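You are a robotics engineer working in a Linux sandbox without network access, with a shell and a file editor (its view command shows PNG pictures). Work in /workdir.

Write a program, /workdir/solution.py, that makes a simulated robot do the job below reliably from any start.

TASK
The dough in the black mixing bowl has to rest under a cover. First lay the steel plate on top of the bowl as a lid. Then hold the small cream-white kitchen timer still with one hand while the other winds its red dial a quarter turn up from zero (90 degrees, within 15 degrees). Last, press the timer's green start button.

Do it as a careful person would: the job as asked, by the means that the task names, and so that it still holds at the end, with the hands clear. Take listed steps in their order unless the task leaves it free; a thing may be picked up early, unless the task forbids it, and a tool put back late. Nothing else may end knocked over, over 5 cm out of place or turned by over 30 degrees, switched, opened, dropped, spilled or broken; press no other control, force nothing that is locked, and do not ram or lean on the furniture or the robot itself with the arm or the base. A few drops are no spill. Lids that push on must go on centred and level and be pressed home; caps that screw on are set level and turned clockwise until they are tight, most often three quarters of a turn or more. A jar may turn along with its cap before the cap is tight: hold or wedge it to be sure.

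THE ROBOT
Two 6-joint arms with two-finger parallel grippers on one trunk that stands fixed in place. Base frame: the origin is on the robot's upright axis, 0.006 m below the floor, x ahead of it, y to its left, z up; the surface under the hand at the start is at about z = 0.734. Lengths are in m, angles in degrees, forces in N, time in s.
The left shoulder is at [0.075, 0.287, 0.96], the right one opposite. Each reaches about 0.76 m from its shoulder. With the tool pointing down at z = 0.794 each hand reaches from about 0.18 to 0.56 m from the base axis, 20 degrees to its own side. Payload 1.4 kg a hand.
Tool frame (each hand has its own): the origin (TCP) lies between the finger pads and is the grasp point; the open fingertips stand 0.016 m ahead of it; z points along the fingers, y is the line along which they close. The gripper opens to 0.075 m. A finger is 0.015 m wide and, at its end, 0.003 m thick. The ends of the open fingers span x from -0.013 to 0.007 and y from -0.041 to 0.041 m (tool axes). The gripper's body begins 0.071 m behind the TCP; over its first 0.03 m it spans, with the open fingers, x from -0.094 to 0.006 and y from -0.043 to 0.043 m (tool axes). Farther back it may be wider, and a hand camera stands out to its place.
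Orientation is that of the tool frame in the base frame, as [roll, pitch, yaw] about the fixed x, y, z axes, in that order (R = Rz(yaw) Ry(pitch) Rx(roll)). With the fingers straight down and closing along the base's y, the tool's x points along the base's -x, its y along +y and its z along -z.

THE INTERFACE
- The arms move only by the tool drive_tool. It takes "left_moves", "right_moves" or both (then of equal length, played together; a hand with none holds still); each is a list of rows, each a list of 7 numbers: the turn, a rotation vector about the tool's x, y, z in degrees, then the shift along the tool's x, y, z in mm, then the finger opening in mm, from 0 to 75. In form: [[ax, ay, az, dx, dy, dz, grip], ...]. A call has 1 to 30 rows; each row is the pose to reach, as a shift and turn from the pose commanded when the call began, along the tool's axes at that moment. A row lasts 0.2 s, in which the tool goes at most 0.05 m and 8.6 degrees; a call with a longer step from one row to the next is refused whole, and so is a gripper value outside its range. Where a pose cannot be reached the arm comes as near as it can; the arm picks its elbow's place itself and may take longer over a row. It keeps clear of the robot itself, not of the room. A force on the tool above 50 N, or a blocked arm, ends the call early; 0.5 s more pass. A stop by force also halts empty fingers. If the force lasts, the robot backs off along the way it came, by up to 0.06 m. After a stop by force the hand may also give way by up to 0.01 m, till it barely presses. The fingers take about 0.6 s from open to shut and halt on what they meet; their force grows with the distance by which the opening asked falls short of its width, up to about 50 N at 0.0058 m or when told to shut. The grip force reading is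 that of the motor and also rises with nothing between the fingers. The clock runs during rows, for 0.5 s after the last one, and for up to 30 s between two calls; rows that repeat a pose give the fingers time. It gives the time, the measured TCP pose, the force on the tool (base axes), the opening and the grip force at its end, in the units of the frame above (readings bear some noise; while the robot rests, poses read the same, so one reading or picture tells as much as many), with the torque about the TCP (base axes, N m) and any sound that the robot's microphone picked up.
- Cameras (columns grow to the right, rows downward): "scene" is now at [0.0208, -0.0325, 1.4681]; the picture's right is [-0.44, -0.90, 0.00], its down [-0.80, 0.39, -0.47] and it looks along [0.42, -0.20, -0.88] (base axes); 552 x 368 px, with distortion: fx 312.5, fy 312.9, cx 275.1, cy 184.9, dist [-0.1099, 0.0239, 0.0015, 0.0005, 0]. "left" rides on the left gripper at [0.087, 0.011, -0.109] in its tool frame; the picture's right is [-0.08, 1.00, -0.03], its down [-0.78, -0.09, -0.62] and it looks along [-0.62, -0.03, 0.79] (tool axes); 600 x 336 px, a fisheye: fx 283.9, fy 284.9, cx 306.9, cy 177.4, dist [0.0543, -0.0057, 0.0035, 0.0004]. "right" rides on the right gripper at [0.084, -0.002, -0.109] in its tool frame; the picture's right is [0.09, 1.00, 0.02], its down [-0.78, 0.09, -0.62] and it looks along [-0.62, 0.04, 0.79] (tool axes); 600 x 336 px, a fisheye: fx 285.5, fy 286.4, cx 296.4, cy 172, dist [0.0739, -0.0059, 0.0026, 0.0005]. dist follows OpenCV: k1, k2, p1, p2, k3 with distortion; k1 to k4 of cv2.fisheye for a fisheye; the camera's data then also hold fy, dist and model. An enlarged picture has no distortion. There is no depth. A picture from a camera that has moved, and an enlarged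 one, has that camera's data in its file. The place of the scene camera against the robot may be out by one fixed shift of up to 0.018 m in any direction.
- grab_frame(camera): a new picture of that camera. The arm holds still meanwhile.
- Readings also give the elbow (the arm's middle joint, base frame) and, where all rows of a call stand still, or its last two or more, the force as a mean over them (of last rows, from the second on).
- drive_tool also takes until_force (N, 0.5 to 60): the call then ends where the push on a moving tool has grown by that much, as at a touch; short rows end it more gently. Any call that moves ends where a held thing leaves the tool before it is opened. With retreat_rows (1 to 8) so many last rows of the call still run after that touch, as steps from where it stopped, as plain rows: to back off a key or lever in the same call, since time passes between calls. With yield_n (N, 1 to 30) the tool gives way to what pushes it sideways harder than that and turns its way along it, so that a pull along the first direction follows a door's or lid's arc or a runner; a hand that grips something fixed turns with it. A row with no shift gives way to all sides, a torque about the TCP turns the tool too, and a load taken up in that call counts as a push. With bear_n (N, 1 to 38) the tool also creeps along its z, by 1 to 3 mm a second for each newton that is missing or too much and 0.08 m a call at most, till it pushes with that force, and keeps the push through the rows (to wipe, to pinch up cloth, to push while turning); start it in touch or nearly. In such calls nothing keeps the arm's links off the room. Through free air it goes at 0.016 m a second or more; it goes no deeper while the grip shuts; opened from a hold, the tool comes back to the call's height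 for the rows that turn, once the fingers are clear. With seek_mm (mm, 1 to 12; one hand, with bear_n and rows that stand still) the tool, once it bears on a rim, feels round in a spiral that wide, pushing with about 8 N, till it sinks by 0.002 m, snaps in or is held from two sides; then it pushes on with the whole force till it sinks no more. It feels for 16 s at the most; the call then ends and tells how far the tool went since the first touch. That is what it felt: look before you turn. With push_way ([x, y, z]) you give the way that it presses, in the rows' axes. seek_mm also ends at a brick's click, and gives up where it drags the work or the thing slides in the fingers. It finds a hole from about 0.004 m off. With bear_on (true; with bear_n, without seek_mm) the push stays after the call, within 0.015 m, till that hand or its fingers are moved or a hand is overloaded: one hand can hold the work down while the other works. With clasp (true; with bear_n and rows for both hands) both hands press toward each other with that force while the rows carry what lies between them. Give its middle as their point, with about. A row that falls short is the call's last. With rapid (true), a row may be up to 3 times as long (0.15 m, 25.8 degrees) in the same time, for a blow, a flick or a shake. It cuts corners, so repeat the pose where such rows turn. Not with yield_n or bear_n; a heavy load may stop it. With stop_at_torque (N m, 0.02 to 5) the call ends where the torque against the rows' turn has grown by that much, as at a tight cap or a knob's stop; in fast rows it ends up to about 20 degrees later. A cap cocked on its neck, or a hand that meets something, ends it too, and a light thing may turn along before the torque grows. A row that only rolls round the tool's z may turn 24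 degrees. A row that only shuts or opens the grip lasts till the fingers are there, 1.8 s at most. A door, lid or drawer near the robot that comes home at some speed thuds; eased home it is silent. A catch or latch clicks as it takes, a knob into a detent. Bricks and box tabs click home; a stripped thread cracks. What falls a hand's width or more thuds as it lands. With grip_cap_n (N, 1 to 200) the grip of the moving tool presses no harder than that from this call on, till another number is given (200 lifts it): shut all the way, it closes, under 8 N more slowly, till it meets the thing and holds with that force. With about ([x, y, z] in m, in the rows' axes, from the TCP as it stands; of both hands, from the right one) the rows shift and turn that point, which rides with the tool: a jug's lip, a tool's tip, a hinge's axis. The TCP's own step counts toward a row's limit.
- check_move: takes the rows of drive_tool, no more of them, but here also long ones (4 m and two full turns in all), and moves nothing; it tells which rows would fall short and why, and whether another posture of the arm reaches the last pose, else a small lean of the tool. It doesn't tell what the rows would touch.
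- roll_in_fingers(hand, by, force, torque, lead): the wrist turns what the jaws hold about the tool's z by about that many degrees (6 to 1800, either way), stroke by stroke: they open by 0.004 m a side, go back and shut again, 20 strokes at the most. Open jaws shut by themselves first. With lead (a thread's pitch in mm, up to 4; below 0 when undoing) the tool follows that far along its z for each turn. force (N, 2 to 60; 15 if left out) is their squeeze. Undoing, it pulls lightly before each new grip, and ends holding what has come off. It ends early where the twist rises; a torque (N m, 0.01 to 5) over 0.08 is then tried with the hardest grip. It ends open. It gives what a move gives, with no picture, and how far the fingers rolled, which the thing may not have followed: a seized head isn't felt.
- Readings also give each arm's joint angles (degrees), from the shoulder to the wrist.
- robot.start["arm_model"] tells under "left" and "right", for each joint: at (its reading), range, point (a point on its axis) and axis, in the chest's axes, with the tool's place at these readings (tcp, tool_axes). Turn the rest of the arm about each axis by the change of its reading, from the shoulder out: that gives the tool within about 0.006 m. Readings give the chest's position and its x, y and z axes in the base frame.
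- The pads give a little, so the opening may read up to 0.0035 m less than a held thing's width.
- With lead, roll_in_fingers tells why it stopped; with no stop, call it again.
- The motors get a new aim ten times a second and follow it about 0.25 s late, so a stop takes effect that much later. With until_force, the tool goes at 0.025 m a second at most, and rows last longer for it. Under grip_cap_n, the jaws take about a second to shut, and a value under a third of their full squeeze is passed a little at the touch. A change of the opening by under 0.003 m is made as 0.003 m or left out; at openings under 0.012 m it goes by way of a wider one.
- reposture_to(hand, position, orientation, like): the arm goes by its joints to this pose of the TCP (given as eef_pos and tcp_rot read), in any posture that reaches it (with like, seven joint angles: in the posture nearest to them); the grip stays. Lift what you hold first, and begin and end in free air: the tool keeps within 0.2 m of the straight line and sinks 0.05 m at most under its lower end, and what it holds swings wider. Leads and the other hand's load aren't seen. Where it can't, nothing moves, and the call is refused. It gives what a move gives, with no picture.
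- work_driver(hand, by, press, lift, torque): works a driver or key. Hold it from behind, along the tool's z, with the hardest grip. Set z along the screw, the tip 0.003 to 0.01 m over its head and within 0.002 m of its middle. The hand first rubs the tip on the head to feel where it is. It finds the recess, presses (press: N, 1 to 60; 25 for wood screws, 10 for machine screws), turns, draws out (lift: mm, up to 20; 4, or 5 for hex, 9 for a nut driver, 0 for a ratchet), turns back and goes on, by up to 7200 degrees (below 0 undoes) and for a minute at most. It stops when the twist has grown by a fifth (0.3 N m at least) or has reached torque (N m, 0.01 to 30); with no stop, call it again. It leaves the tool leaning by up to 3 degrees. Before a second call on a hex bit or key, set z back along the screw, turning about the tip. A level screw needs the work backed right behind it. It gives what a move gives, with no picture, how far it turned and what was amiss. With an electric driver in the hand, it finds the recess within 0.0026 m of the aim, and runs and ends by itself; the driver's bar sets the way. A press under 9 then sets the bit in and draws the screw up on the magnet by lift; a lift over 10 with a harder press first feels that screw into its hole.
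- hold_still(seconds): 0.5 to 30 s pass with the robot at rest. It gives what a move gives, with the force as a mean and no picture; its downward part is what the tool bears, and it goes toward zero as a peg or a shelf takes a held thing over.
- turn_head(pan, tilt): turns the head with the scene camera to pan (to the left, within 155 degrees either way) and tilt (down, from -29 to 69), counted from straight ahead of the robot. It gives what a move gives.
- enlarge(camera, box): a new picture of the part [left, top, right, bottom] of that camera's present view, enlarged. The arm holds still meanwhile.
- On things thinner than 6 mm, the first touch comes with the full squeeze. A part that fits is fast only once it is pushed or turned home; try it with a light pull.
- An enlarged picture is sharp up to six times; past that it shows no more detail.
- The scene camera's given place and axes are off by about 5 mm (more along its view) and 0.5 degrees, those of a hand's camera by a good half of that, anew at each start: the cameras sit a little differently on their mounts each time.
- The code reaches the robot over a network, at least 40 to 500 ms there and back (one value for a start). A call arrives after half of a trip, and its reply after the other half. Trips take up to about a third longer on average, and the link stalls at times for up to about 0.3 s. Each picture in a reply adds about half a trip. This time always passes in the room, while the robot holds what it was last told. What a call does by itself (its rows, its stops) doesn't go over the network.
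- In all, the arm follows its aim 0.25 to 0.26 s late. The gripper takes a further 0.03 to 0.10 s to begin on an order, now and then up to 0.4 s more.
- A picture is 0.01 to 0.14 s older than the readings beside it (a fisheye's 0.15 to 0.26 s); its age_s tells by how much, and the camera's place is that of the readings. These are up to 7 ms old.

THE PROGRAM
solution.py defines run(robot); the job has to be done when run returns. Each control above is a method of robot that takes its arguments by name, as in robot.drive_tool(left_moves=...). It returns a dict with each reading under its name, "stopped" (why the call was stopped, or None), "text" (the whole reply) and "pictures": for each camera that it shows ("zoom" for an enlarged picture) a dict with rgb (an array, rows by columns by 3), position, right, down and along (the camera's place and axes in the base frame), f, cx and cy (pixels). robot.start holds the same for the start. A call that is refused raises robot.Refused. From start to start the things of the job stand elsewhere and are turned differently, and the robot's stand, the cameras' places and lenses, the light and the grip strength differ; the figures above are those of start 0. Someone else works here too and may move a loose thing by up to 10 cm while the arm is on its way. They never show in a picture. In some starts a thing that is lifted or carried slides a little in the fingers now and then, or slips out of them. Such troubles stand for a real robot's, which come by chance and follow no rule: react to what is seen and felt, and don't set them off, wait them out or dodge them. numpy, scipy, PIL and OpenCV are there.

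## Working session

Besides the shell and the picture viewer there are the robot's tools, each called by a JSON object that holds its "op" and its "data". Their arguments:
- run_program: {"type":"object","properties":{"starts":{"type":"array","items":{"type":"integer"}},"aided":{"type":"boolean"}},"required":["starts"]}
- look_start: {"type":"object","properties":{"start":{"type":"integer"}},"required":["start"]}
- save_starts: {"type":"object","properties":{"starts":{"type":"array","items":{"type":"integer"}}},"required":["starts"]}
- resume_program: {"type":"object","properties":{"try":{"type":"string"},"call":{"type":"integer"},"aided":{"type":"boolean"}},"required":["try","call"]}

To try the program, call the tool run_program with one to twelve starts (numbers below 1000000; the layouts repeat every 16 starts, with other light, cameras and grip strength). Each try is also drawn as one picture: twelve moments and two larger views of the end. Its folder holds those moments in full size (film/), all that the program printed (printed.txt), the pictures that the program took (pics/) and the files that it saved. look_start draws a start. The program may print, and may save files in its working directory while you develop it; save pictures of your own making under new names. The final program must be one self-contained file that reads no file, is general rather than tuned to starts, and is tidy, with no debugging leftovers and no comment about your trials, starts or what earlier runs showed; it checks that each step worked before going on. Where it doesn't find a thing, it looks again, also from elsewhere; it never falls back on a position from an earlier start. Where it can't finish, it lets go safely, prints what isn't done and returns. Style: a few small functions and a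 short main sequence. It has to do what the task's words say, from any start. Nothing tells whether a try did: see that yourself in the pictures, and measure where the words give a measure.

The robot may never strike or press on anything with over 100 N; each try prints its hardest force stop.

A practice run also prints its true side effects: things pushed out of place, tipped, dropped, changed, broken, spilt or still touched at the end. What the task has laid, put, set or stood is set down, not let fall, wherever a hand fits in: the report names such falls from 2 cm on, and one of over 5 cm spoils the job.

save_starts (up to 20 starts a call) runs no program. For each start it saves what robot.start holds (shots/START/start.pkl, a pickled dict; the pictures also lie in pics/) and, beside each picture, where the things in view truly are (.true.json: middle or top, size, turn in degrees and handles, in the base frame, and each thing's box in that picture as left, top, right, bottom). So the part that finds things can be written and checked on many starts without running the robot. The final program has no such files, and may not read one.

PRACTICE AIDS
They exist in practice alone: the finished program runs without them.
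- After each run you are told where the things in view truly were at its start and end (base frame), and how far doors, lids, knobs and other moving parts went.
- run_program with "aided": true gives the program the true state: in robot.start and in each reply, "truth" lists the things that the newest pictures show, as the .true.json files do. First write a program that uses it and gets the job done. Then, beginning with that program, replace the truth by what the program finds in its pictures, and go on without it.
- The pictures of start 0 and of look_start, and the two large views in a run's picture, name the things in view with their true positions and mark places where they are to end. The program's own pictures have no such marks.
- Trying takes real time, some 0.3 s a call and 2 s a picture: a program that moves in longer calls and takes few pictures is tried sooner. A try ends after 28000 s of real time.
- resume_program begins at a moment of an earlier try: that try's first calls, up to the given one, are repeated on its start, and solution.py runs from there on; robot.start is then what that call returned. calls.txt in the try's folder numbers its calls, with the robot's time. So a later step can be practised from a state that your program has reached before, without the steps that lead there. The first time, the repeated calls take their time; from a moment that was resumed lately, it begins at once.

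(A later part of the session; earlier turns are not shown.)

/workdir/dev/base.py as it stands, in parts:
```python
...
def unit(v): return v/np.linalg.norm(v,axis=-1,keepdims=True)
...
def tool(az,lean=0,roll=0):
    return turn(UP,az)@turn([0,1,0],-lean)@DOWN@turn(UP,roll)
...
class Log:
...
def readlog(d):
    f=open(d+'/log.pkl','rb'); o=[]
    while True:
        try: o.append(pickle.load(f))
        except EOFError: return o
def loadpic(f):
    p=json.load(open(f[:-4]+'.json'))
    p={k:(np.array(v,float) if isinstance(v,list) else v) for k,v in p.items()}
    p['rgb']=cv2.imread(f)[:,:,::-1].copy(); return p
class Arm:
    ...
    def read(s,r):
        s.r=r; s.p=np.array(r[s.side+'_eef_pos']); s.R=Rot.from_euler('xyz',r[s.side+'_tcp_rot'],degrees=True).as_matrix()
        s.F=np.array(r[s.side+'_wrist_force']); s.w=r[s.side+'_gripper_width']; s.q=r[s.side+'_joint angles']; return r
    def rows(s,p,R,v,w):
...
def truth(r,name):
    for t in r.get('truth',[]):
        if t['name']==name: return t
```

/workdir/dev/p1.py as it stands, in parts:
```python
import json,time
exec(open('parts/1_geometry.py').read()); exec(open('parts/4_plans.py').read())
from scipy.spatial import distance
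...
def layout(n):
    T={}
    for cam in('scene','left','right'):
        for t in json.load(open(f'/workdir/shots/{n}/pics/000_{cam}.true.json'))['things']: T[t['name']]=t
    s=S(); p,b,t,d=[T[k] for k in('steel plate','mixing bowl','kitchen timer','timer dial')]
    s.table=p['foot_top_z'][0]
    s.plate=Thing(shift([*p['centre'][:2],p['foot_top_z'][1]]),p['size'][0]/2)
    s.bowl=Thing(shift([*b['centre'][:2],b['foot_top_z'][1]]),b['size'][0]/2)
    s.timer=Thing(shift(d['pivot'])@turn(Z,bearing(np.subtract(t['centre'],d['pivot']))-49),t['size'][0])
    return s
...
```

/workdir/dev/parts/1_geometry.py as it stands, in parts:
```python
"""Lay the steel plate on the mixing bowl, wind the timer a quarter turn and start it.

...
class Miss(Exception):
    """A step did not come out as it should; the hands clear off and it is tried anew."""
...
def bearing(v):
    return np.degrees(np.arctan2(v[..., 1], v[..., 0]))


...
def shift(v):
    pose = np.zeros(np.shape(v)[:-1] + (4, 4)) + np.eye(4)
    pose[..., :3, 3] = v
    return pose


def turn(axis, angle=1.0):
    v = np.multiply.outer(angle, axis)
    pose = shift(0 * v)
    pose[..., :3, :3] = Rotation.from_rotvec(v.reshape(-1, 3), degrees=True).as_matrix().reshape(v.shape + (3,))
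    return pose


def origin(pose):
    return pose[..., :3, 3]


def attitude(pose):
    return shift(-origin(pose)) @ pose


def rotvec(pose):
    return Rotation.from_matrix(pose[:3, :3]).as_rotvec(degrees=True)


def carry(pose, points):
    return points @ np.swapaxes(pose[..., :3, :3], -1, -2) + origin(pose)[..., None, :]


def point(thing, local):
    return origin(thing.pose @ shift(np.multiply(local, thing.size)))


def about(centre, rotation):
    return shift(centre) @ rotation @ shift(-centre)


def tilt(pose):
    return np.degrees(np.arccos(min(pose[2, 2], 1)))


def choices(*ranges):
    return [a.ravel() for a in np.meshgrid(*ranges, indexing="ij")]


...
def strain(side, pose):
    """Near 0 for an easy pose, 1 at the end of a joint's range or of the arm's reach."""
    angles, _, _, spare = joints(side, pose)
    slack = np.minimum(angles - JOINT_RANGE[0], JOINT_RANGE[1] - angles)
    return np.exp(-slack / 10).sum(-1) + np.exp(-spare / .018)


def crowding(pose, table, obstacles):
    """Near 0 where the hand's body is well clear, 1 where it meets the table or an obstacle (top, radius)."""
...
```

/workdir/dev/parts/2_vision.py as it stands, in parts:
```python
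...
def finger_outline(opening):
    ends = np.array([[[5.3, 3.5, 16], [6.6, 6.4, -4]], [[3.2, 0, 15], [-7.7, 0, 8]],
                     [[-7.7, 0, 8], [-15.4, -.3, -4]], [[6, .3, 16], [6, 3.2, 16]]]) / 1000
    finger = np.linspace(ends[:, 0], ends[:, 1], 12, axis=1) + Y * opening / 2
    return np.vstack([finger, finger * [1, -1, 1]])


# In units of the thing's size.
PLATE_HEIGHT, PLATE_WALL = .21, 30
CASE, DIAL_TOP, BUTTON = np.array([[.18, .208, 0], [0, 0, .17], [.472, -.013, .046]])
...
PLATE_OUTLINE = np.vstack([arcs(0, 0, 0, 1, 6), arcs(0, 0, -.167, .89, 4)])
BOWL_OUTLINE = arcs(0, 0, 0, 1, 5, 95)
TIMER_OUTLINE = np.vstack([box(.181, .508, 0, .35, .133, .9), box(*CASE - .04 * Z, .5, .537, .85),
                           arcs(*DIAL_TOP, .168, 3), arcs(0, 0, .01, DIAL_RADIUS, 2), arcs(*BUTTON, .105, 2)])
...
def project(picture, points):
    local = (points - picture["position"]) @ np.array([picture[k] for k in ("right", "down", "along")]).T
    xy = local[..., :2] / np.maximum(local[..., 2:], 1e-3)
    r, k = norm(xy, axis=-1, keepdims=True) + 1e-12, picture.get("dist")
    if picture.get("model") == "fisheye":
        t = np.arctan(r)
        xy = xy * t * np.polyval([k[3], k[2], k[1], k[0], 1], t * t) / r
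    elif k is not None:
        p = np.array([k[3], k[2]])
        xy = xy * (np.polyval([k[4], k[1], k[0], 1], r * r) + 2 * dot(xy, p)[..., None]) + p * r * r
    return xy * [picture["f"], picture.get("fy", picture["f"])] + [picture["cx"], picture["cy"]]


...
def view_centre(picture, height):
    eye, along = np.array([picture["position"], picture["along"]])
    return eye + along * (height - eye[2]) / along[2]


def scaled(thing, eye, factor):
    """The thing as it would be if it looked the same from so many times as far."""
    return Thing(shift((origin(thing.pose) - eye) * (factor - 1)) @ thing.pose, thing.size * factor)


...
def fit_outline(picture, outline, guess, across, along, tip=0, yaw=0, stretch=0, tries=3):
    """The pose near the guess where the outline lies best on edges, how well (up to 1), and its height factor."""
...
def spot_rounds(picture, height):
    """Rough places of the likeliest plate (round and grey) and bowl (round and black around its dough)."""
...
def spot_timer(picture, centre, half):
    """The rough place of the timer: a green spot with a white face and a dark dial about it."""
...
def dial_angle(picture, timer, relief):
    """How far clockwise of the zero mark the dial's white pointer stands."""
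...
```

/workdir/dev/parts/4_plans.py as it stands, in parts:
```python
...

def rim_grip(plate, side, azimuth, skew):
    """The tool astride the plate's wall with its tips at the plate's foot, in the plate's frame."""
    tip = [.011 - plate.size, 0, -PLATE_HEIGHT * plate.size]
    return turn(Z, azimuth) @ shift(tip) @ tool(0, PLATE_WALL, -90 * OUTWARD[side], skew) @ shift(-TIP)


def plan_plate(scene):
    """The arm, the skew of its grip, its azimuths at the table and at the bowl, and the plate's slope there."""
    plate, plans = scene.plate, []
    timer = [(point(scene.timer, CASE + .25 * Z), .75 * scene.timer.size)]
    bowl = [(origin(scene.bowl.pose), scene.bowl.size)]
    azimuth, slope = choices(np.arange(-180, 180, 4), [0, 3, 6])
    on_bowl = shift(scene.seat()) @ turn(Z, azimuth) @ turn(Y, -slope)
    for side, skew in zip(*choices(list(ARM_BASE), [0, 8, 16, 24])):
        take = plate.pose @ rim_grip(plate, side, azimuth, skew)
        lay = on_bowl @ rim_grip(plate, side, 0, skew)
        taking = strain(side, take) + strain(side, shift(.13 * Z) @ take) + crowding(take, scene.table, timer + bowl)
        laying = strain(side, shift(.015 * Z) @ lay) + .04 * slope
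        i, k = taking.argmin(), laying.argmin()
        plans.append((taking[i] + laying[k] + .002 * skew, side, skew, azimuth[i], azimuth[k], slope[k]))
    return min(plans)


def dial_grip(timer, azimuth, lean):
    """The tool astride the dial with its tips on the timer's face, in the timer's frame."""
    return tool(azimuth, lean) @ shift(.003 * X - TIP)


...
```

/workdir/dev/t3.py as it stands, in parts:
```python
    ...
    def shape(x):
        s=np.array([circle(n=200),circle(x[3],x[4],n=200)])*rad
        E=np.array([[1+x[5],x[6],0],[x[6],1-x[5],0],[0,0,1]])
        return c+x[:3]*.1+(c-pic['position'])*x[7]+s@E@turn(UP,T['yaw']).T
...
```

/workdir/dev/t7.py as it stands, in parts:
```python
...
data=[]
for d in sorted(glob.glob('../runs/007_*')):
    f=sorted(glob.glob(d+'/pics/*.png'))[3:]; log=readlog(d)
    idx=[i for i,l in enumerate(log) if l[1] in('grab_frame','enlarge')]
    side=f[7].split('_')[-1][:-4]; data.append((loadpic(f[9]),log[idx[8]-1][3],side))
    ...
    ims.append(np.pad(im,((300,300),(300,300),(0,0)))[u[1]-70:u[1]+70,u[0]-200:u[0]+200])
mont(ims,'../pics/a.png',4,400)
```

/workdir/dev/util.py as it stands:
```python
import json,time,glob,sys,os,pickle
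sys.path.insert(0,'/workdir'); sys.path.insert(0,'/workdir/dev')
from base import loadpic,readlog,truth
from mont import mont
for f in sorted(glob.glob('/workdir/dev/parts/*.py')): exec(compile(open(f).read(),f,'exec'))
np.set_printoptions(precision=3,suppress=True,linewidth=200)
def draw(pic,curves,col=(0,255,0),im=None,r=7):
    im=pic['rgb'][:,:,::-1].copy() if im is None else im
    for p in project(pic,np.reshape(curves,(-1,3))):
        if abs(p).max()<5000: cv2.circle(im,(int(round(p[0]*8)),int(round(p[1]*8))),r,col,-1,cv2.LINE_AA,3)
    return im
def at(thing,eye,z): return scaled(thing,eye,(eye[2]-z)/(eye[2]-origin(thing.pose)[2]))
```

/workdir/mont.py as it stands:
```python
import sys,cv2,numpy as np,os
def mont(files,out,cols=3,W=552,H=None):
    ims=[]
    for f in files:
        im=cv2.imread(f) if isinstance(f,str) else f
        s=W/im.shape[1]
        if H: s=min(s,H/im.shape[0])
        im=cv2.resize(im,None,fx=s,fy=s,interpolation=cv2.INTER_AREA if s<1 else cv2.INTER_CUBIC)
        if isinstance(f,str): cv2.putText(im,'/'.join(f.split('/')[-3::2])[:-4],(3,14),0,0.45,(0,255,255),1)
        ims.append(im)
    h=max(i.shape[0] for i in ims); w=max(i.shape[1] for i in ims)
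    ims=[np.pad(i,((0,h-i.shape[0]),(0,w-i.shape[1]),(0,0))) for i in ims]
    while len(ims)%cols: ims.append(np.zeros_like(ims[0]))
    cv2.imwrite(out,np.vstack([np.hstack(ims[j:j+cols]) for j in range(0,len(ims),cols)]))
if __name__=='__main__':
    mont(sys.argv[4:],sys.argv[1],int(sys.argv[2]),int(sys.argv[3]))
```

View /workdir/pics/a.png

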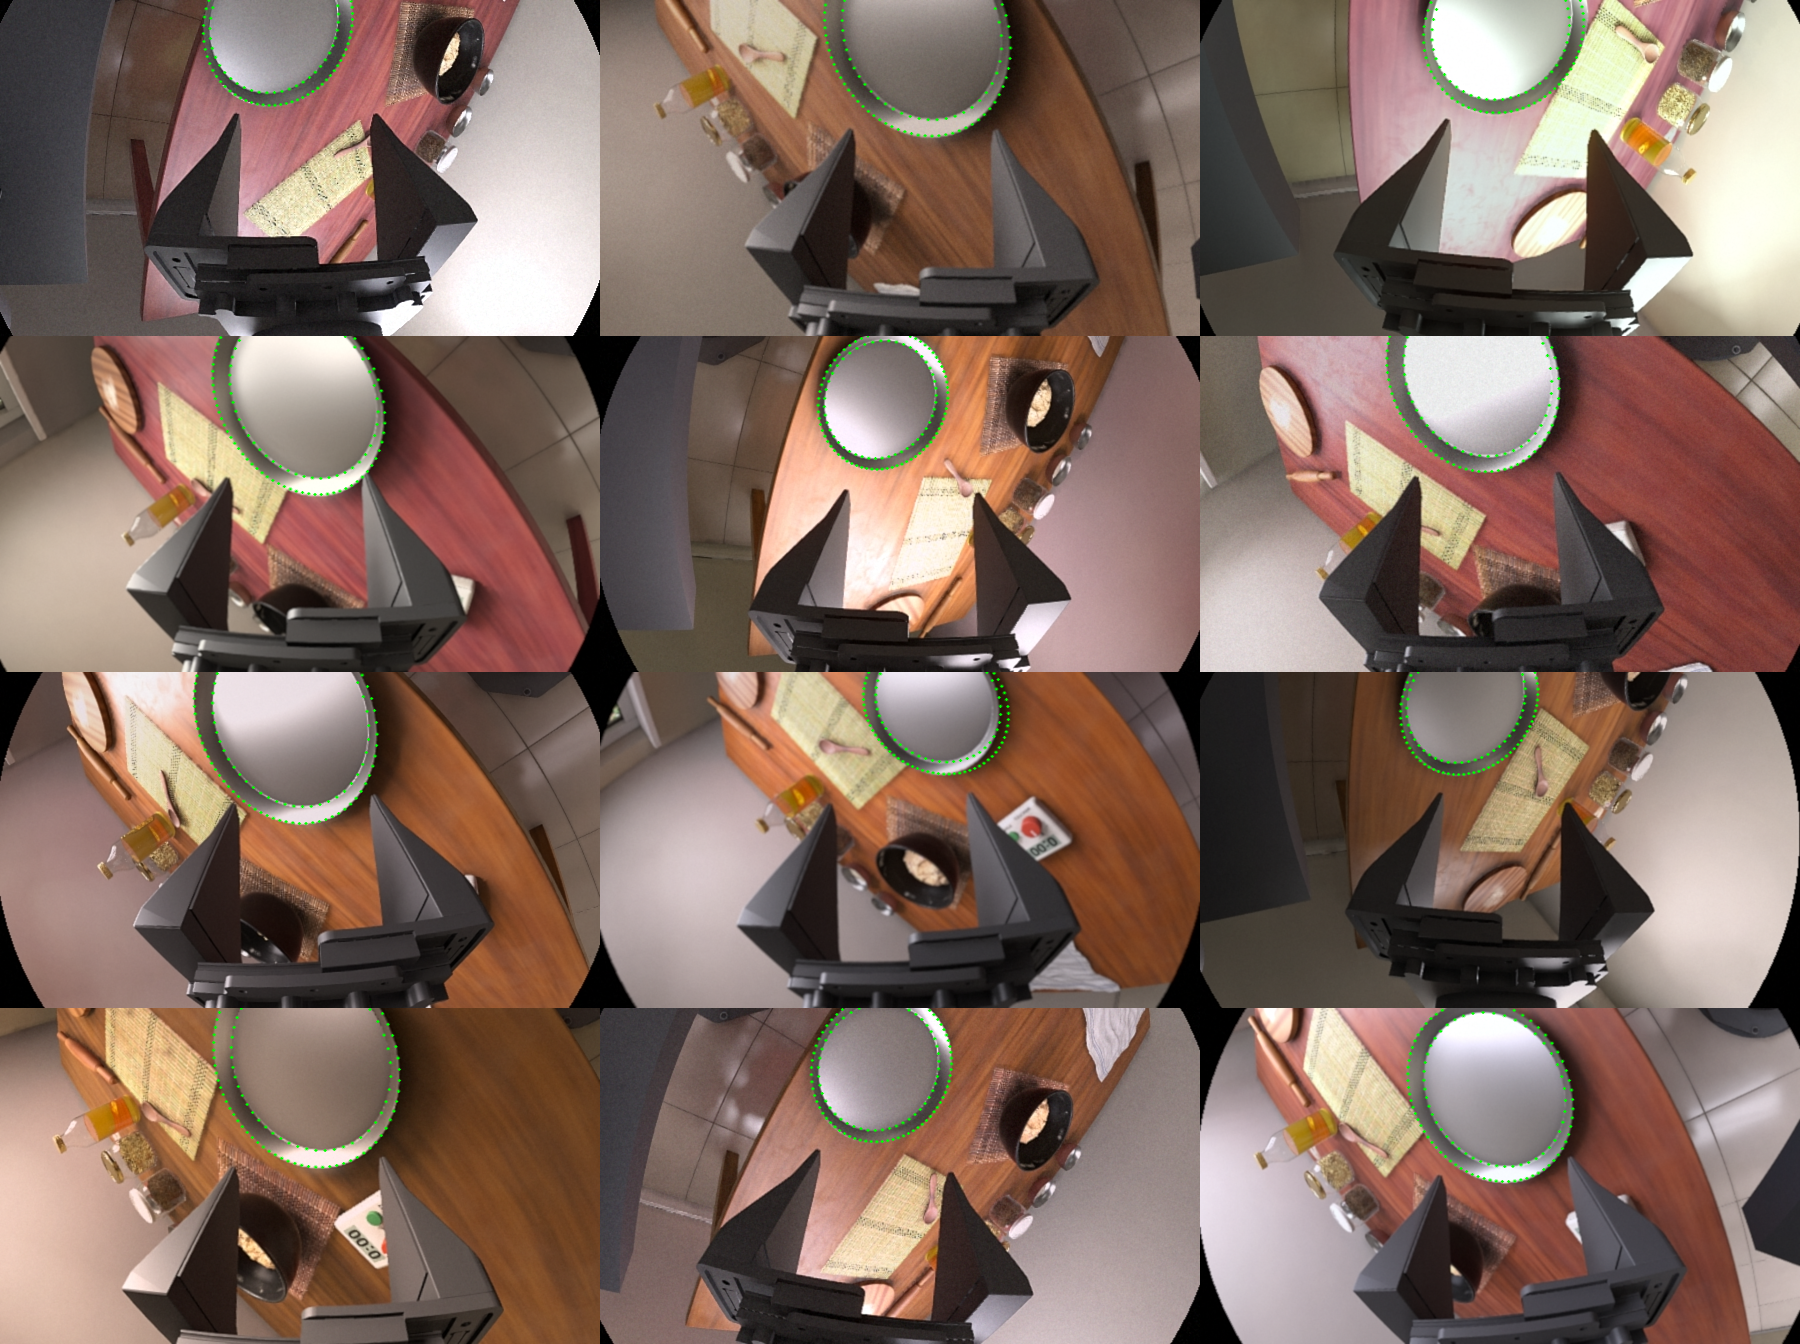

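```bash
cd /workdir/dev && cat > p2.py <<'E'
from util import *
ims=[]
for d in sorted(glob.glob('../runs/007_*')):
    f=sorted(glob.glob(d+'/pics/*.png'))[3:]; log=readlog(d); P=[loadpic(x) for x in f]
    idx=[i for i,l in enumerate(log) if l[1] in('grab_frame','enlarge')]
    out=[]
    for k in(2,5,6):
        tr=truth(log[idx[k]][3],'steel plate') or tr; c=np.array([*tr['centre'][:2],tr['foot_top_z'][1]]); r=tr['size'][0]/2*1.01
        T,q,_=fit_outline(P[k],PLATE_OUTLINE*r,shift(c),.06,.08,10*(k>2))
        T=T@turn(Z,-rotvec(T)[2]); e=(origin(shift(c)@inv(T)@shift(P[k]['position']))-P[k]['position'])*1000
        out.append('%.2f %s t%.1f'%(q,e.round(),tilt(T)))
        if k==6: ims.append(draw(P[6],carry(T,PLATE_OUTLINE*r)))
    for k in(4,7,8):
        t=truth(log[idx[k]][3],'kitchen timer'); di=truth(log[idx[k]][3],'timer dial'); G=shift(di['pivot'])@turn(Z,bearing(np.subtract(t['centre'],di['pivot']))-49); s=t['size'][0]
        ti=spot_timer(P[k],origin(G),.1); ti=scaled(ti,P[k]['position'],s/ti.size)
        T,q,h=fit_outline(P[k],TIMER_OUTLINE*s*([1,1,h0] if k>4 else 1),ti.pose,.012,.15*norm(origin(G)-P[k]['position']),10*(k>4),15,.25*(k==4))
        if k==4: h0=h; G=shift(origin(G))@attitude(T); A=attitude(T)
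        G=shift(origin(G))@A
        e=(origin(G@inv(T)@shift(P[k]['position']))-P[k]['position'])*1000
        out.append('%.2f %s t%.1f a%d'%(q,e.round(),tilt(T),dial_angle(P[k],Thing(T,s),h0)))
    print(d[-7:],*out,sep=' | ')
mont(ims,'../pics/a.png',4,450)
E
python p2.py
```

```text
_start1 | 0.79 [-3.  8. -6.] t0.0 | 0.46 [-2. -6.  7.] t1.5 | 0.45 [-3.  0. 23.] t3.5 | 0.69 [-16.   4.  10.] t0.0 a6 | 0.66 [-7.  0. 12.] t1.3 a4 | 0.55 [-4.  0.  6.] t1.3 a4
start10 | 0.76 [-9. -4.  3.] t0.0 | 0.48 [ 9.  3. 16.] t4.5 | 0.43 [ 2. -2. 11.] t3.6 | 0.65 [-15. -16.  12.] t0.0 a6 | 0.63 [-1. -4.  7.] t1.2 a-2 | 0.61 [ 2. -1.  4.] t2.2 a0
start12 | 0.78 [ -2.   1. -12.] t0.0 | 0.47 [14.  6. 25.] t3.8 | 0.45 [-2.  3.  9.] t1.6 | 0.67 [-9. -0. -6.] t0.0 a-6 | 0.61 [-1.  4.  4.] t1.0 a8 | 0.58 [-3. -1.  1.] t0.3 a0
start14 | 0.76 [-9.  6.  6.] t0.0 | 0.59 [-15. -14.   7.] t3.5 | 0.51 [-15.  -6.   1.] t2.9 | 0.68 [-18.   1.  16.] t0.0 a6 | 0.66 [-7. -1.  2.] t2.2 a0 | 0.65 [-7.  3. -0.] t1.7 a6
start15 | 0.79 [-6.  5. 10.] t0.0 | 0.71 [ 3.  1. 17.] t1.9 | 0.65 [-5. -0.  9.] t1.0 | 0.67 [-13.   1.  23.] t0.0 a-4 | 0.60 [-0.  9. 10.] t3.1 a-4 | 0.59 [ 3. 10. 10.] t3.9 a-6
_start2 | 0.78 [-0. -3. -3.] t0.0 | 0.52 [-5. -9.  8.] t4.4 | 0.54 [33. 24. -1.] t2.7 | 0.69 [-6. -6.  4.] t0.0 a4 | 0.66 [-0.  2.  7.] t1.3 a4 | 0.65 [3. 2. 5.] t2.6 a4
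_start3 | 0.78 [-0.  4. -3.] t0.0 | 0.56 [ 7. -6. 10.] t1.6 | 0.46 [ 1. -3.  8.] t1.5 | 0.69 [-8.  1.  5.] t0.0 a6 | 0.66 [ 5. -7. -1.] t2.1 a2 | 0.63 [ 5. -4. -2.] t1.7 a2
_start4 | 0.80 [-11.   1.  -8.] t0.0 | 0.54 [-33. -81. -14.] t11.6 | 0.56 [-20. -17.   8.] t2.3 | 0.71 [-13.  -2.  -6.] t0.0 a6 | 0.66 [-12.   3.   7.] t2.8 a6 | 0.60 [ -8. -16.   2.] t1.9 a4
_start5 | 0.78 [  4.  -4. -13.] t0.0 | 0.49 [-4. 34. 14.] t7.0 | 0.51 [-18.  10.   2.] t5.6 | 0.71 [ 2. -8. -3.] t0.0 a-6 | 0.69 [ 9. 17.  4.] t4.4 a-2 | 0.70 [ 6. 10.  3.] t3.1 a-2
_start6 | 0.74 [-12.   2.  -8.] t0.0 | 0.51 [14.  7.  8.] t3.2 | 0.45 [14. 13. -0.] t3.0 | 0.66 [-18.  -3.   1.] t0.0 a0 | 0.57 [-5. -1.  3.] t1.5 a4 | 0.57 [-7.  3. -1.] t0.6 a2
_start7 | 0.79 [-4.  3. -5.] t0.0 | 0.63 [21. -4. 22.] t6.3 | 0.61 [ 14. -17.  17.] t5.6 | 0.69 [-12.  -2.   6.] t0.0 a2 | 0.66 [4. 0. 5.] t3.2 a-10 | 0.66 [-4.  5.  2.] t2.4 a-8
_start9 | 0.79 [-1. -5. -4.] t0.0 | 0.71 [  3. -14.  13.] t2.1 | 0.58 [ -1. -11.  12.] t1.0 | 0.68 [ -4. -16.   6.] t0.0 a-2 | 0.60 [-5. -3. 13.] t0.7 a4 | 0.60 [-3. -3. 12.] t0.8 a2
```

View /workdir/pics/a.png

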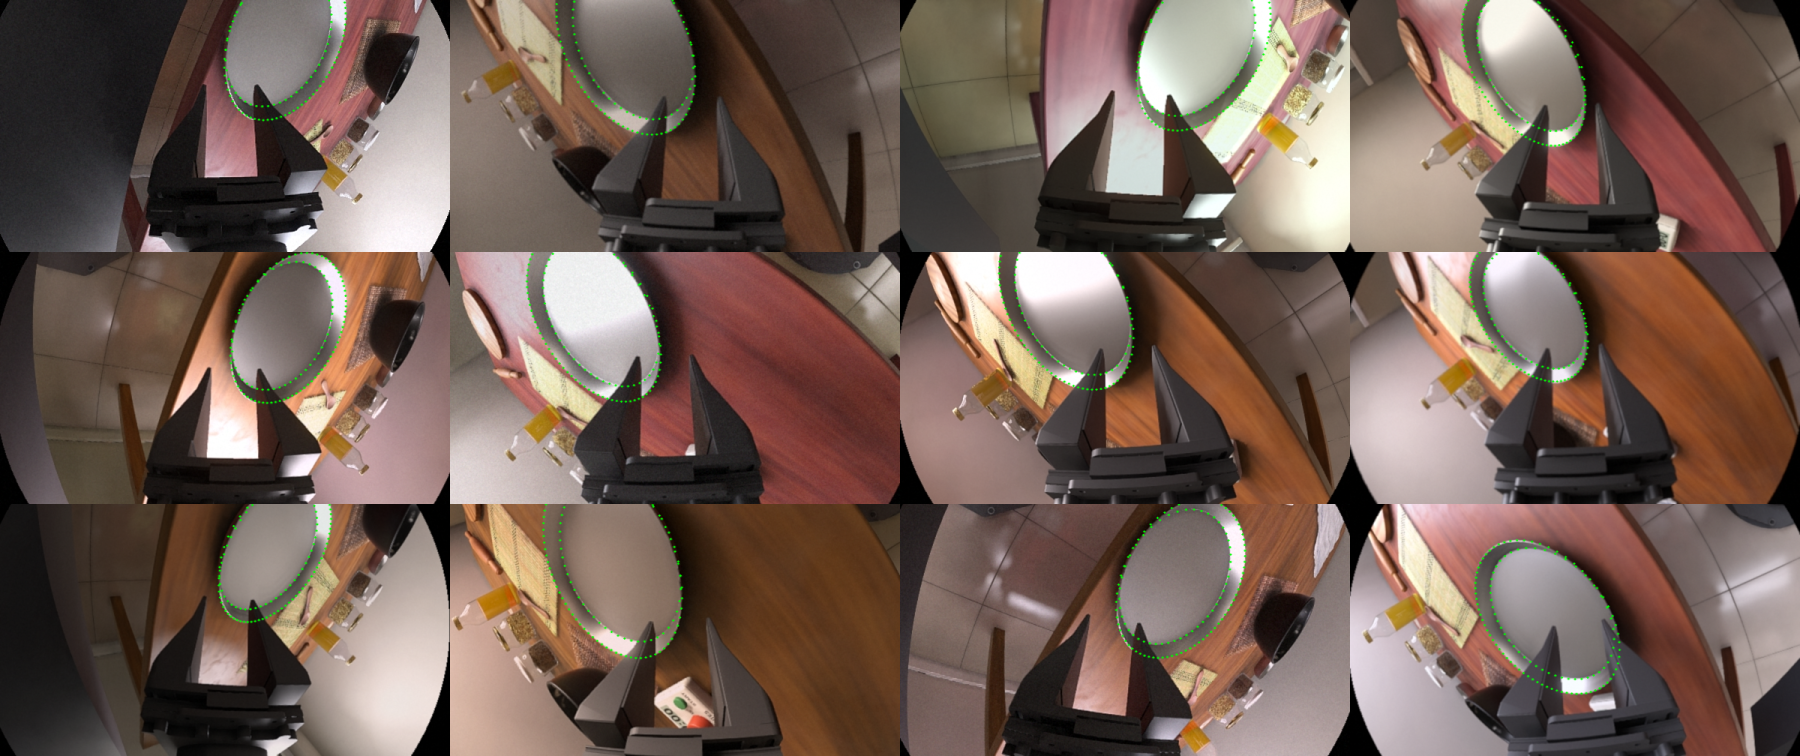

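```bash
cd /workdir/dev/parts && cat > 3_robot.py <<'E'
# ---------------------------------------------------------------- hand and head

def camera_pose(picture):
    return np.vstack([np.transpose([picture[k] for k in CAMERA_KEYS]), [0, 0, 0, 1]])


def near(pose, target, tolerance):
    step = inv(pose) @ target
    return norm(origin(step)) < tolerance and norm(rotvec(step)) < 500 * tolerance


CAMERA_KEYS = "right", "down", "along", "position"


class Hand:
    """One arm. Its readings are off by a twist about the wrist and an offset, learned from sightings."""

    def __init__(self, robot, side):
        self.robot, self.side = robot, side
        self.twist, self.offset = np.eye(4), np.zeros(3)
        self.parked = False
        self.note(robot.start)
        self.opening = np.clip(self.width, 0, .075)
        picture = robot.start["pictures"][side]
        fingers, score, _ = fit_outline(picture, finger_outline(self.width), self.reading, .008, .012)
        self.given_mount = inv(self.reading) @ camera_pose(picture)
        self.mount = inv(fingers) @ camera_pose(picture) if score > .45 else self.given_mount

    def note(self, reply):
        roll, pitch, yaw = reply[self.side + "_tcp_rot"]
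        self.reading = shift(reply[self.side + "_eef_pos"]) @ turn(Z, yaw) @ turn(Y, pitch) @ turn(X, roll)
        self.force = np.array(reply[self.side + "_wrist_force"])
        self.width = reply[self.side + "_gripper_width"]
        if reply.get("stopped"):
            raise Miss(f"the {self.side} arm stopped: {reply['stopped']}")

    @property
    def pose(self):
        return shift(self.offset) @ about(origin(self.reading @ shift(WRIST)), self.twist) @ self.reading

    def as_read(self, pose):
        return shift(-self.offset) @ about(origin(pose @ shift(WRIST)), self.twist.T) @ pose

    def learn(self, pose):
        """Take it that the hand is at this pose of the world."""
        self.twist = attitude(pose) @ attitude(self.reading).T
        self.offset = origin(pose @ shift(WRIST)) - origin(self.reading @ shift(WRIST))

    def picture(self):
        picture = self.robot.grab_frame(camera=self.side)["pictures"][self.side]
        self.reading = camera_pose(picture) @ inv(self.given_mount)
        return {**picture, **dict(zip(CAMERA_KEYS, (self.pose @ self.mount)[:3].T))}

    def drive(self, steps, opening=None):
        """Send the aim through steps in the tool's frame while the fingers go to the opening."""
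        openings = np.linspace(self.opening, self.opening if opening is None else opening, len(steps) + 1)[1:]
        self.opening = openings[-1]
        rows = np.array([[*rotvec(step), *1000 * origin(step), 1000 * gap] for step, gap in zip(steps, openings)])
        self.note(self.robot.drive_tool(**{self.side + "_moves": rows.tolist()}))

    def nudge(self, step, opening=None, rows=1):
        rows = int(min(30, np.ceil(max(rows, norm(rotvec(step)) / 5, norm(origin(step)) / .025))))
        parts = np.arange(1, rows + 1) / rows
        self.drive(shift(np.outer(parts, origin(step))) @ turn(rotvec(step), parts), opening)

    def fingers(self, opening, rows=3):
        self.nudge(np.eye(4), opening, rows)

    def move(self, target, opening=None):
        self.nudge(inv(self.reading) @ self.as_read(target), opening)

    def reach(self, target, opening=None):
        """Move, then make up for what the soft joints leave undone."""
        for _ in range(4):
            self.move(target, opening)
            if near(self.pose, target, .002):
                break

    def touch(self, target, way, lag=.007, beyond=.025):
        """Creep along a line through the target until the hand stays behind its aim by lag."""
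        self.move(shift(-.01 * way) @ target)
        start, force, step = origin(self.pose), self.force, .003
        for sent in np.arange(step, .01 + beyond + lag, step):
            self.move(shift(way * (dot(origin(self.pose) - origin(target), way) + step)) @ target)
            if sent - dot(origin(self.pose) - start, way) > lag or dot(force - self.force, way) > 14:
                return
        raise Miss(f"the {self.side} hand met nothing where it should have touched")

    def swing(self, reading):
        angles = Rotation.from_matrix(reading[:3, :3]).as_euler("xyz", degrees=True)
        self.note(self.robot.reposture_to(hand=self.side, position=origin(reading).tolist(), orientation=angles.tolist()))

    def come_over(self, target, height):
        """Leave the parking place for a pose at this height from which the camera sees the target."""
        over = target @ shift([.06, 0, -.1])
        pull = np.linspace(-.1, .2, 16)
        inward = unit((ARM_BASE[self.side] - origin(over)) * (1 - Z))
        over = shift(np.outer(pull, inward) + Z * (height - origin(over)[2])) @ over
        self.parked = False
        self.swing(over[np.argmin(strain(self.side, over) + 3 * abs(pull))])

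    def park(self):
        """Draw back from the work and go aside, out of the scene camera's way."""
        if self.parked:
            return
        self.twist, self.offset = np.eye(4), np.zeros(3)
        rise = ARM_BASE[self.side][2] + .02 - origin(self.reading)[2]
        if rise > 0:
            pull = np.linspace(-.05, .2, 11)
            inward = unit((ARM_BASE[self.side] - origin(self.reading)) * (1 - Z))
            raised = shift(np.outer(pull, inward) + Z * rise) @ self.reading
            self.move(raised[np.argmin(strain(self.side, raised) + 3 * abs(pull))])
        out = OUTWARD[self.side]
        self.swing(shift(ARM_BASE[self.side] + [0, .22 * out, .06]) @ tool(90 * out))
        self.parked = True


class Scene:
    """Where the things are. The head has no depth, so their scale is a guess until a hand has gauged it."""

    def __init__(self, robot):
        self.robot = robot
        self.table = ARM_BASE["left"][2] - .22
        self.plate = self.bowl = self.timer = self.view = None
        self.relief = 1

    @property
    def eye(self):
        return np.array(self.view["position"])

    def seat(self):
        """The middle of the plate's rim when it lies on the bowl."""
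        return origin(self.bowl.pose) + Z * PLATE_HEIGHT * self.plate.size

    def rescale(self, factor):
        self.table = self.eye[2] + (self.table - self.eye[2]) * factor
        self.plate, self.bowl, self.timer = (scaled(t, self.eye, factor) for t in (self.plate, self.bowl, self.timer))

    def standing(self, thing, height, floor=None):
        """The thing slid along the line of sight until it stands on the floor; height is in units of its size."""
        floor = self.table if floor is None else floor
        return scaled(thing, self.eye, (self.eye[2] - floor) / (self.eye - point(thing, -height * Z))[2])

    def close_up(self, centre, radius):
        middle, half = project(self.view, centre), self.view["f"] * radius / norm(centre - self.eye)
        corners = np.clip([middle - half, middle + half], 0, self.view["rgb"].shape[1::-1])
        return self.robot.enlarge(camera="scene", box=corners.astype(int).ravel().tolist())["pictures"]["zoom"]

    def fit_plate(self, guess, slack, tip):
        picture = self.close_up(origin(guess.pose), 1.15 * guess.size + slack)
        pose, score, _ = fit_outline(picture, PLATE_OUTLINE * guess.size, guess.pose, slack, .14, tip)
        if score < .45:
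            raise Miss("the plate is not to be seen")
        return Thing(pose, guess.size)

    def find_plate(self, spot):
        if self.plate is None:
            self.plate = self.standing(self.fit_plate(spot, .025, 0), PLATE_HEIGHT)
        else:
            self.plate = scaled(self.fit_plate(spot, .025, 25), self.eye, self.plate.size / spot.size)

    def find_bowl(self, spot):
        picture = self.close_up(origin(spot.pose), 1.5 * spot.size)
        pose, score, _ = fit_outline(picture, BOWL_OUTLINE * spot.size, spot.pose, .02, .1)
        if score < .6:
            raise Miss("the bowl is not to be seen")
        self.bowl = self.standing(Thing(pose, spot.size), BOWL_HEIGHT)

    def find_timer(self, spot):
        picture = self.close_up(point(spot, CASE), .95 * spot.size)
        pose, score, self.relief = fit_outline(picture, TIMER_OUTLINE * spot.size, spot.pose, .015, .12, 0, 15, .25)
        if score < .5:
            raise Miss("the timer is not to be seen")
        self.timer = self.standing(Thing(pose, spot.size), TIMER_HEIGHT * self.relief)
        self.wound = dial_angle(picture, self.timer, self.relief)

    def look(self, pan=None, down=55):
        if pan is not None:
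            self.robot.turn_head(pan=float(pan), tilt=float(down))
        self.view = self.robot.grab_frame(camera="scene")["pictures"]["scene"]

    def survey(self, *names):
        """Find the named things, turning the head further and further as long as one is missing."""
        finders = {"plate": self.find_plate, "bowl": self.find_bowl, "timer": self.find_timer}
        for pan in None, 0, 35, -35, 70, -70:
            self.look(pan)
            spots = dict(zip(("plate", "bowl"), spot_rounds(self.view, self.table + .04)))
            spots["timer"] = spot_timer(self.view, view_centre(self.view, self.table + .04), .55)
            trouble = Miss(f"the {' and '.join(n for n in names if spots[n] is None)} is not to be seen")
            if all(spots[name] for name in names):
                if self.timer is None:
                    sight = np.mean([origin(spots[name].pose) for name in names], 0) - self.eye
                    self.look(bearing(sight), np.degrees(np.arcsin(-unit(sight)[2])))
                try:
                    return [finders[name](spots[name]) for name in names]
                except Miss as miss:
                    trouble = miss
        raise trouble


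E
sed -i 's/^PLATE_HEIGHT, PLATE_WALL = .21, 30/PLATE_HEIGHT, BOWL_HEIGHT, TIMER_HEIGHT = .21, 1.05, .24\nPLATE_WALL = 30/' 2_vision.py
python - <<'E'
s=open('4_plans.py').read()
a=s.index('def plan_plate'); b=s.index('def dial_grip')
s=s[:a]+'''def plan_laying(scene, hand, grip):
    """The plate's pose on the bowl that is easiest for the arm; it slopes only where the reach needs that."""
    azimuth, slope = choices(np.arange(-180, 180, 4), np.arange(9))
    poses = shift(scene.seat()) @ turn(Z, azimuth) @ about(-X * scene.bowl.size, turn(Y, -slope))
    cost = strain(hand.side, hand.as_read(shift(.01 * Z) @ poses @ grip)) + .1 * slope
    return cost.min(), poses[cost.argmin()]


def plan_taking(scene, hand):
    """Cost, tool pose and grip (in the frame of the plate as it is held) of the best way to take the plate."""
    plate, plans = scene.plate, []
    obstacles = [(point(scene.timer, CASE + .25 * Z), .75 * scene.timer.size), (origin(scene.bowl.pose), scene.bowl.size)]
    for skew in 0, 8, 16, 24:
        grip = rim_grip(plate, hand.side, skew)
        poses = plate.pose @ turn(Z, np.arange(0, 360, 3)) @ grip
        cost = strain(hand.side, poses) + strain(hand.side, shift(.13 * Z) @ poses) + .5 * crowding(poses, scene.table, obstacles)
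        plans.append((cost.min() + plan_laying(scene, hand, grip)[0] + .002 * skew, poses[cost.argmin()], grip))
    return min(plans, key=lambda plan: plan[0])


'''+s[b:]
s=s.replace('def rim_grip(plate, side, azimuth, skew)','def rim_grip(plate, side, skew)').replace('return turn(Z, azimuth) @ shift(tip)','return shift(tip)').replace('tip = [.011 - plate.size, 0, -PLATE_HEIGHT * plate.size]','tip = np.array([-.9, 0, -.15]) * plate.size').replace("with its tips at the plate's foot","with its tips just over the table")
open('4_plans.py','w').write(s)
E
cat > 5_plate.py <<'E'
# ---------------------------------------------------------------- the plate

def sight_plate(scene, hand, slack):
    """Place the hand by its own view of the plate; that both cameras agree on the plate's height gives the scale."""
    picture, plate = hand.picture(), scene.plate
    seen, score, _ = fit_outline(picture, PLATE_OUTLINE * plate.size, plate.pose, slack, slack, 9)
    if score < .35:
        raise Miss("the plate is not where it was")
    camera = origin(plate.pose @ inv(seen) @ camera_pose(picture))
    factor = (scene.eye - picture["position"])[2] / (scene.eye - camera)[2]
    scene.rescale(factor)
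    hand.learn(scene.plate.pose @ inv(scaled(Thing(seen, 1), picture["position"], factor).pose) @ hand.pose)


def take_plate(scene, hand):
    hand.come_over(plan_taking(scene, hand)[1], ARM_BASE[hand.side][2] + .02)
    sight_plate(scene, hand, .11)
    hand.move(plan_taking(scene, hand)[1] @ shift([.03, 0, -.09]), .075)
    sight_plate(scene, hand, .11)
    _, target, grip = plan_taking(scene, hand)
    on_plate = inv(scene.plate.pose @ shift(origin(inv(scene.plate.pose) @ target) * 0)) @ target
    hover = shift([.012, 0, -.04])
    for _ in range(4):
        hand.reach(scene.plate.pose @ on_plate @ hover, .05)
        sight_plate(scene, hand, .04)
        if near(hand.pose, scene.plate.pose @ on_plate @ hover, .008):
            break
    else:
        raise Miss("the hand does not come to rest over the plate's rim")
    target = scene.plate.pose @ on_plate
    hand.reach(target @ shift(-.026 * Z), .026)
    hand.touch(target, target[:3, 2])
    hand.fingers(0, 8)
    hand.fingers(0)
    if not .001 < hand.width < .007:
        raise Miss("the fingers did not close on the plate's wall")
    return grip


def watch_plate(scene, hand, grip, slack=.04):
    """Place the hand by the head's view of the plate that it carries."""
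    if hand.width < .001:
        raise Miss("the plate has slipped out of the fingers")
    scene.plate = scene.fit_plate(Thing(hand.pose @ inv(grip), scene.plate.size), slack, 15)
    hand.learn(scene.plate.pose @ grip)


def lay_plate(scene, hand, grip):
    taken = hand.pose @ inv(grip)
    hand.reach(shift(.05 * Z) @ taken @ grip)
    watch_plate(scene, hand, grip, .11)
    level = turn(Z, bearing(taken[:3, 0]))
    hand.reach(shift(origin(scene.plate.pose) * (1 - Z) + (scene.seat() + .045) * Z) @ level @ grip)
    for height in .045, .022:
        hand.reach(shift(height * Z) @ plan_laying(scene, hand, grip)[1] @ grip)
        watch_plate(scene, hand, grip)
    for _ in range(3):
        target = plan_laying(scene, hand, grip)[1]
        hand.reach(shift(.015 * Z) @ target @ grip)
        hand.touch(target @ grip, -Z, .01)
        watch_plate(scene, hand, grip)
        rim = point(scene.plate, -PLATE_HEIGHT * Z)[2] - scene.bowl.size * np.radians(tilt(scene.plate.pose))
        scene.bowl = scene.standing(scene.bowl, 0, rim)
        if norm((origin(scene.plate.pose) - scene.seat())[:2]) < .005:
            break
    hand.fingers(.018, 6)
    hand.nudge(shift(-.06 * Z), rows=5)


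def cover_bowl(scene, hands):
    hand = min(hands.values(), key=lambda h: plan_taking(scene, h)[0])
    lay_plate(scene, hand, take_plate(scene, hand))


E
cat > 7_main.py <<'E'
def run(robot):
    hands = {side: Hand(robot, side) for side in ARM_BASE}
    scene = Scene(robot)
    for hand in hands.values():
        hand.park()
    scene.survey("plate", "bowl", "timer")
    cover_bowl(scene, hands)
    for hand in hands.values():
        hand.park()
    scene.survey("plate", "timer")
E
cd .. && cat > trace.py <<'E'
# dev wrapper: loads the parts and prints what they do
import glob, pickle, numpy as np, functools, traceback
from base import Log, truth
np.set_printoptions(precision=1,suppress=True,linewidth=220)
def load(src=None):
    G={}
    if src: exec(compile(src,'sol','exec'),G)
    else:
        for f in sorted(glob.glob('/workdir/dev/parts/*.py')): exec(compile(open(f).read(),f,'exec'),G)
    out=open('trace.txt','w'); S={'n':lambda:0}; G['S']=S
    def say(*a): print(S['n'](),*a,file=out,flush=True)
    G['say']=say
    o,rv=G['origin'],G['rotvec']; H,Sc=G['Hand'],G['Scene']
    def after(owner,name,fn):
        d=owner if isinstance(owner,dict) else None
        f=d.get(name) if d is not None else getattr(owner,name,None)
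        if f is None: return
        def g(*a,**k):
            try: r=f(*a,**k)
            except Exception as e: say('!!',name,type(e).__name__,e); raise
            fn(r,*a,**k); return r
        if d is not None: d[name]=g
        else: setattr(owner,name,g)
    G['after']=after
    note=H.note
    def note2(s,r):
        try: note(s,r)
        finally:
            std={'stopped','text','time_s','pictures','truth','chest position','chest axes','head pan, tilt'}
            ex={k:v for k,v in r.items() if k not in std and not k.startswith(('left_','right_')) and 'joints allow' not in k}
            who=[f.name for f in traceback.extract_stack() if f.name not in('g','note2','drive','nudge','move')][-1]
            say('  ',who,s.side[0],o(s.pose)*1000,'F',s.force,'w',round(s.width*1000,1),ex or '',r.get('stopped') or '')
    H.note=note2
    after(G,'fit_outline',lambda r,p,ol,g,*a,**k:say('fit',len(ol),'q %.2f k %.2f'%r[1:],'d',(o(r[0])-o(g))*1000,rv(r[0]@np.linalg.inv(g)),'tilt %.1f'%G['tilt'](r[0])))
    after(H,'learn',lambda r,s,p:say('learn',s.side,s.offset*1000,rv(s.twist)))
    after(H,'touch',lambda r,s,t,*a,**k:say('touched',(o(s.pose)-o(t))*1000))
    after(Sc,'rescale',lambda r,s,f:say('rescale %.3f table %.3f plate %.3f timer %.4f'%(f,s.table,s.plate.size*2,s.timer.size)))
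    def things(s): return [(n,o(t.pose)*1000,round(float(t.size*1000),1)) for n,t in(('plate',s.plate),('bowl',s.bowl),('timer',s.timer))]
    def surveyed(r,s,*a):
        S['scene']=s; say('survey',things(s),'wound',s.wound,'tilt %.1f'%G['tilt'](s.plate.pose))
        pickle.dump(({k:(tuple(v) if isinstance(v,G['Thing']) else v) for k,v in vars(s).items() if k!='robot'},{h.side:{k:v for k,v in vars(h).items() if k!='robot'} for h in S['hands']}),open('state%d.pkl'%S['n'](),'wb'))
    after(Sc,'survey',surveyed)
    S['hands']=[]; after(H,'__init__',lambda r,s,*a:S['hands'].append(s))
    after(G,'watch_plate',lambda r,s,*a:say('plate-seat',(o(s.plate.pose)-s.seat())*1000,'tilt %.1f'%G['tilt'](s.plate.pose)))
    after(G,'plan_taking',lambda r,s,h:say('take',h.side,'%.2f'%r[0],G['joints'](h.side,r[1])[0],'lean %.0f'%(180-G['tilt'](r[1]))))
    return G
def start(robot,src=None):
    G=load(src); robot=Log(robot); G['S']['n']=lambda:robot.n
    return G,robot
def restore(G,robot,f):
    sc,hs=pickle.load(open(f,'rb')); scene=G['Scene'](robot); hands={}
    vars(scene).update({k:(G['Thing'](*v) if k in('plate','bowl','timer') else v) for k,v in sc.items()})
    for side,v in hs.items():
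        h=hands[side]=object.__new__(G['Hand']); vars(h).update(v,robot=robot); G['S']['hands'].append(h); h.note(robot.start)
    return scene,hands
E
mv trace.py tracer.py; cat > ../solution.py <<'E'
import sys; sys.path.insert(0,'/workdir/dev')
import tracer
def run(robot):
    G,robot=tracer.start(robot)
    G['run'](robot)
E
```

```text
(no output)
```

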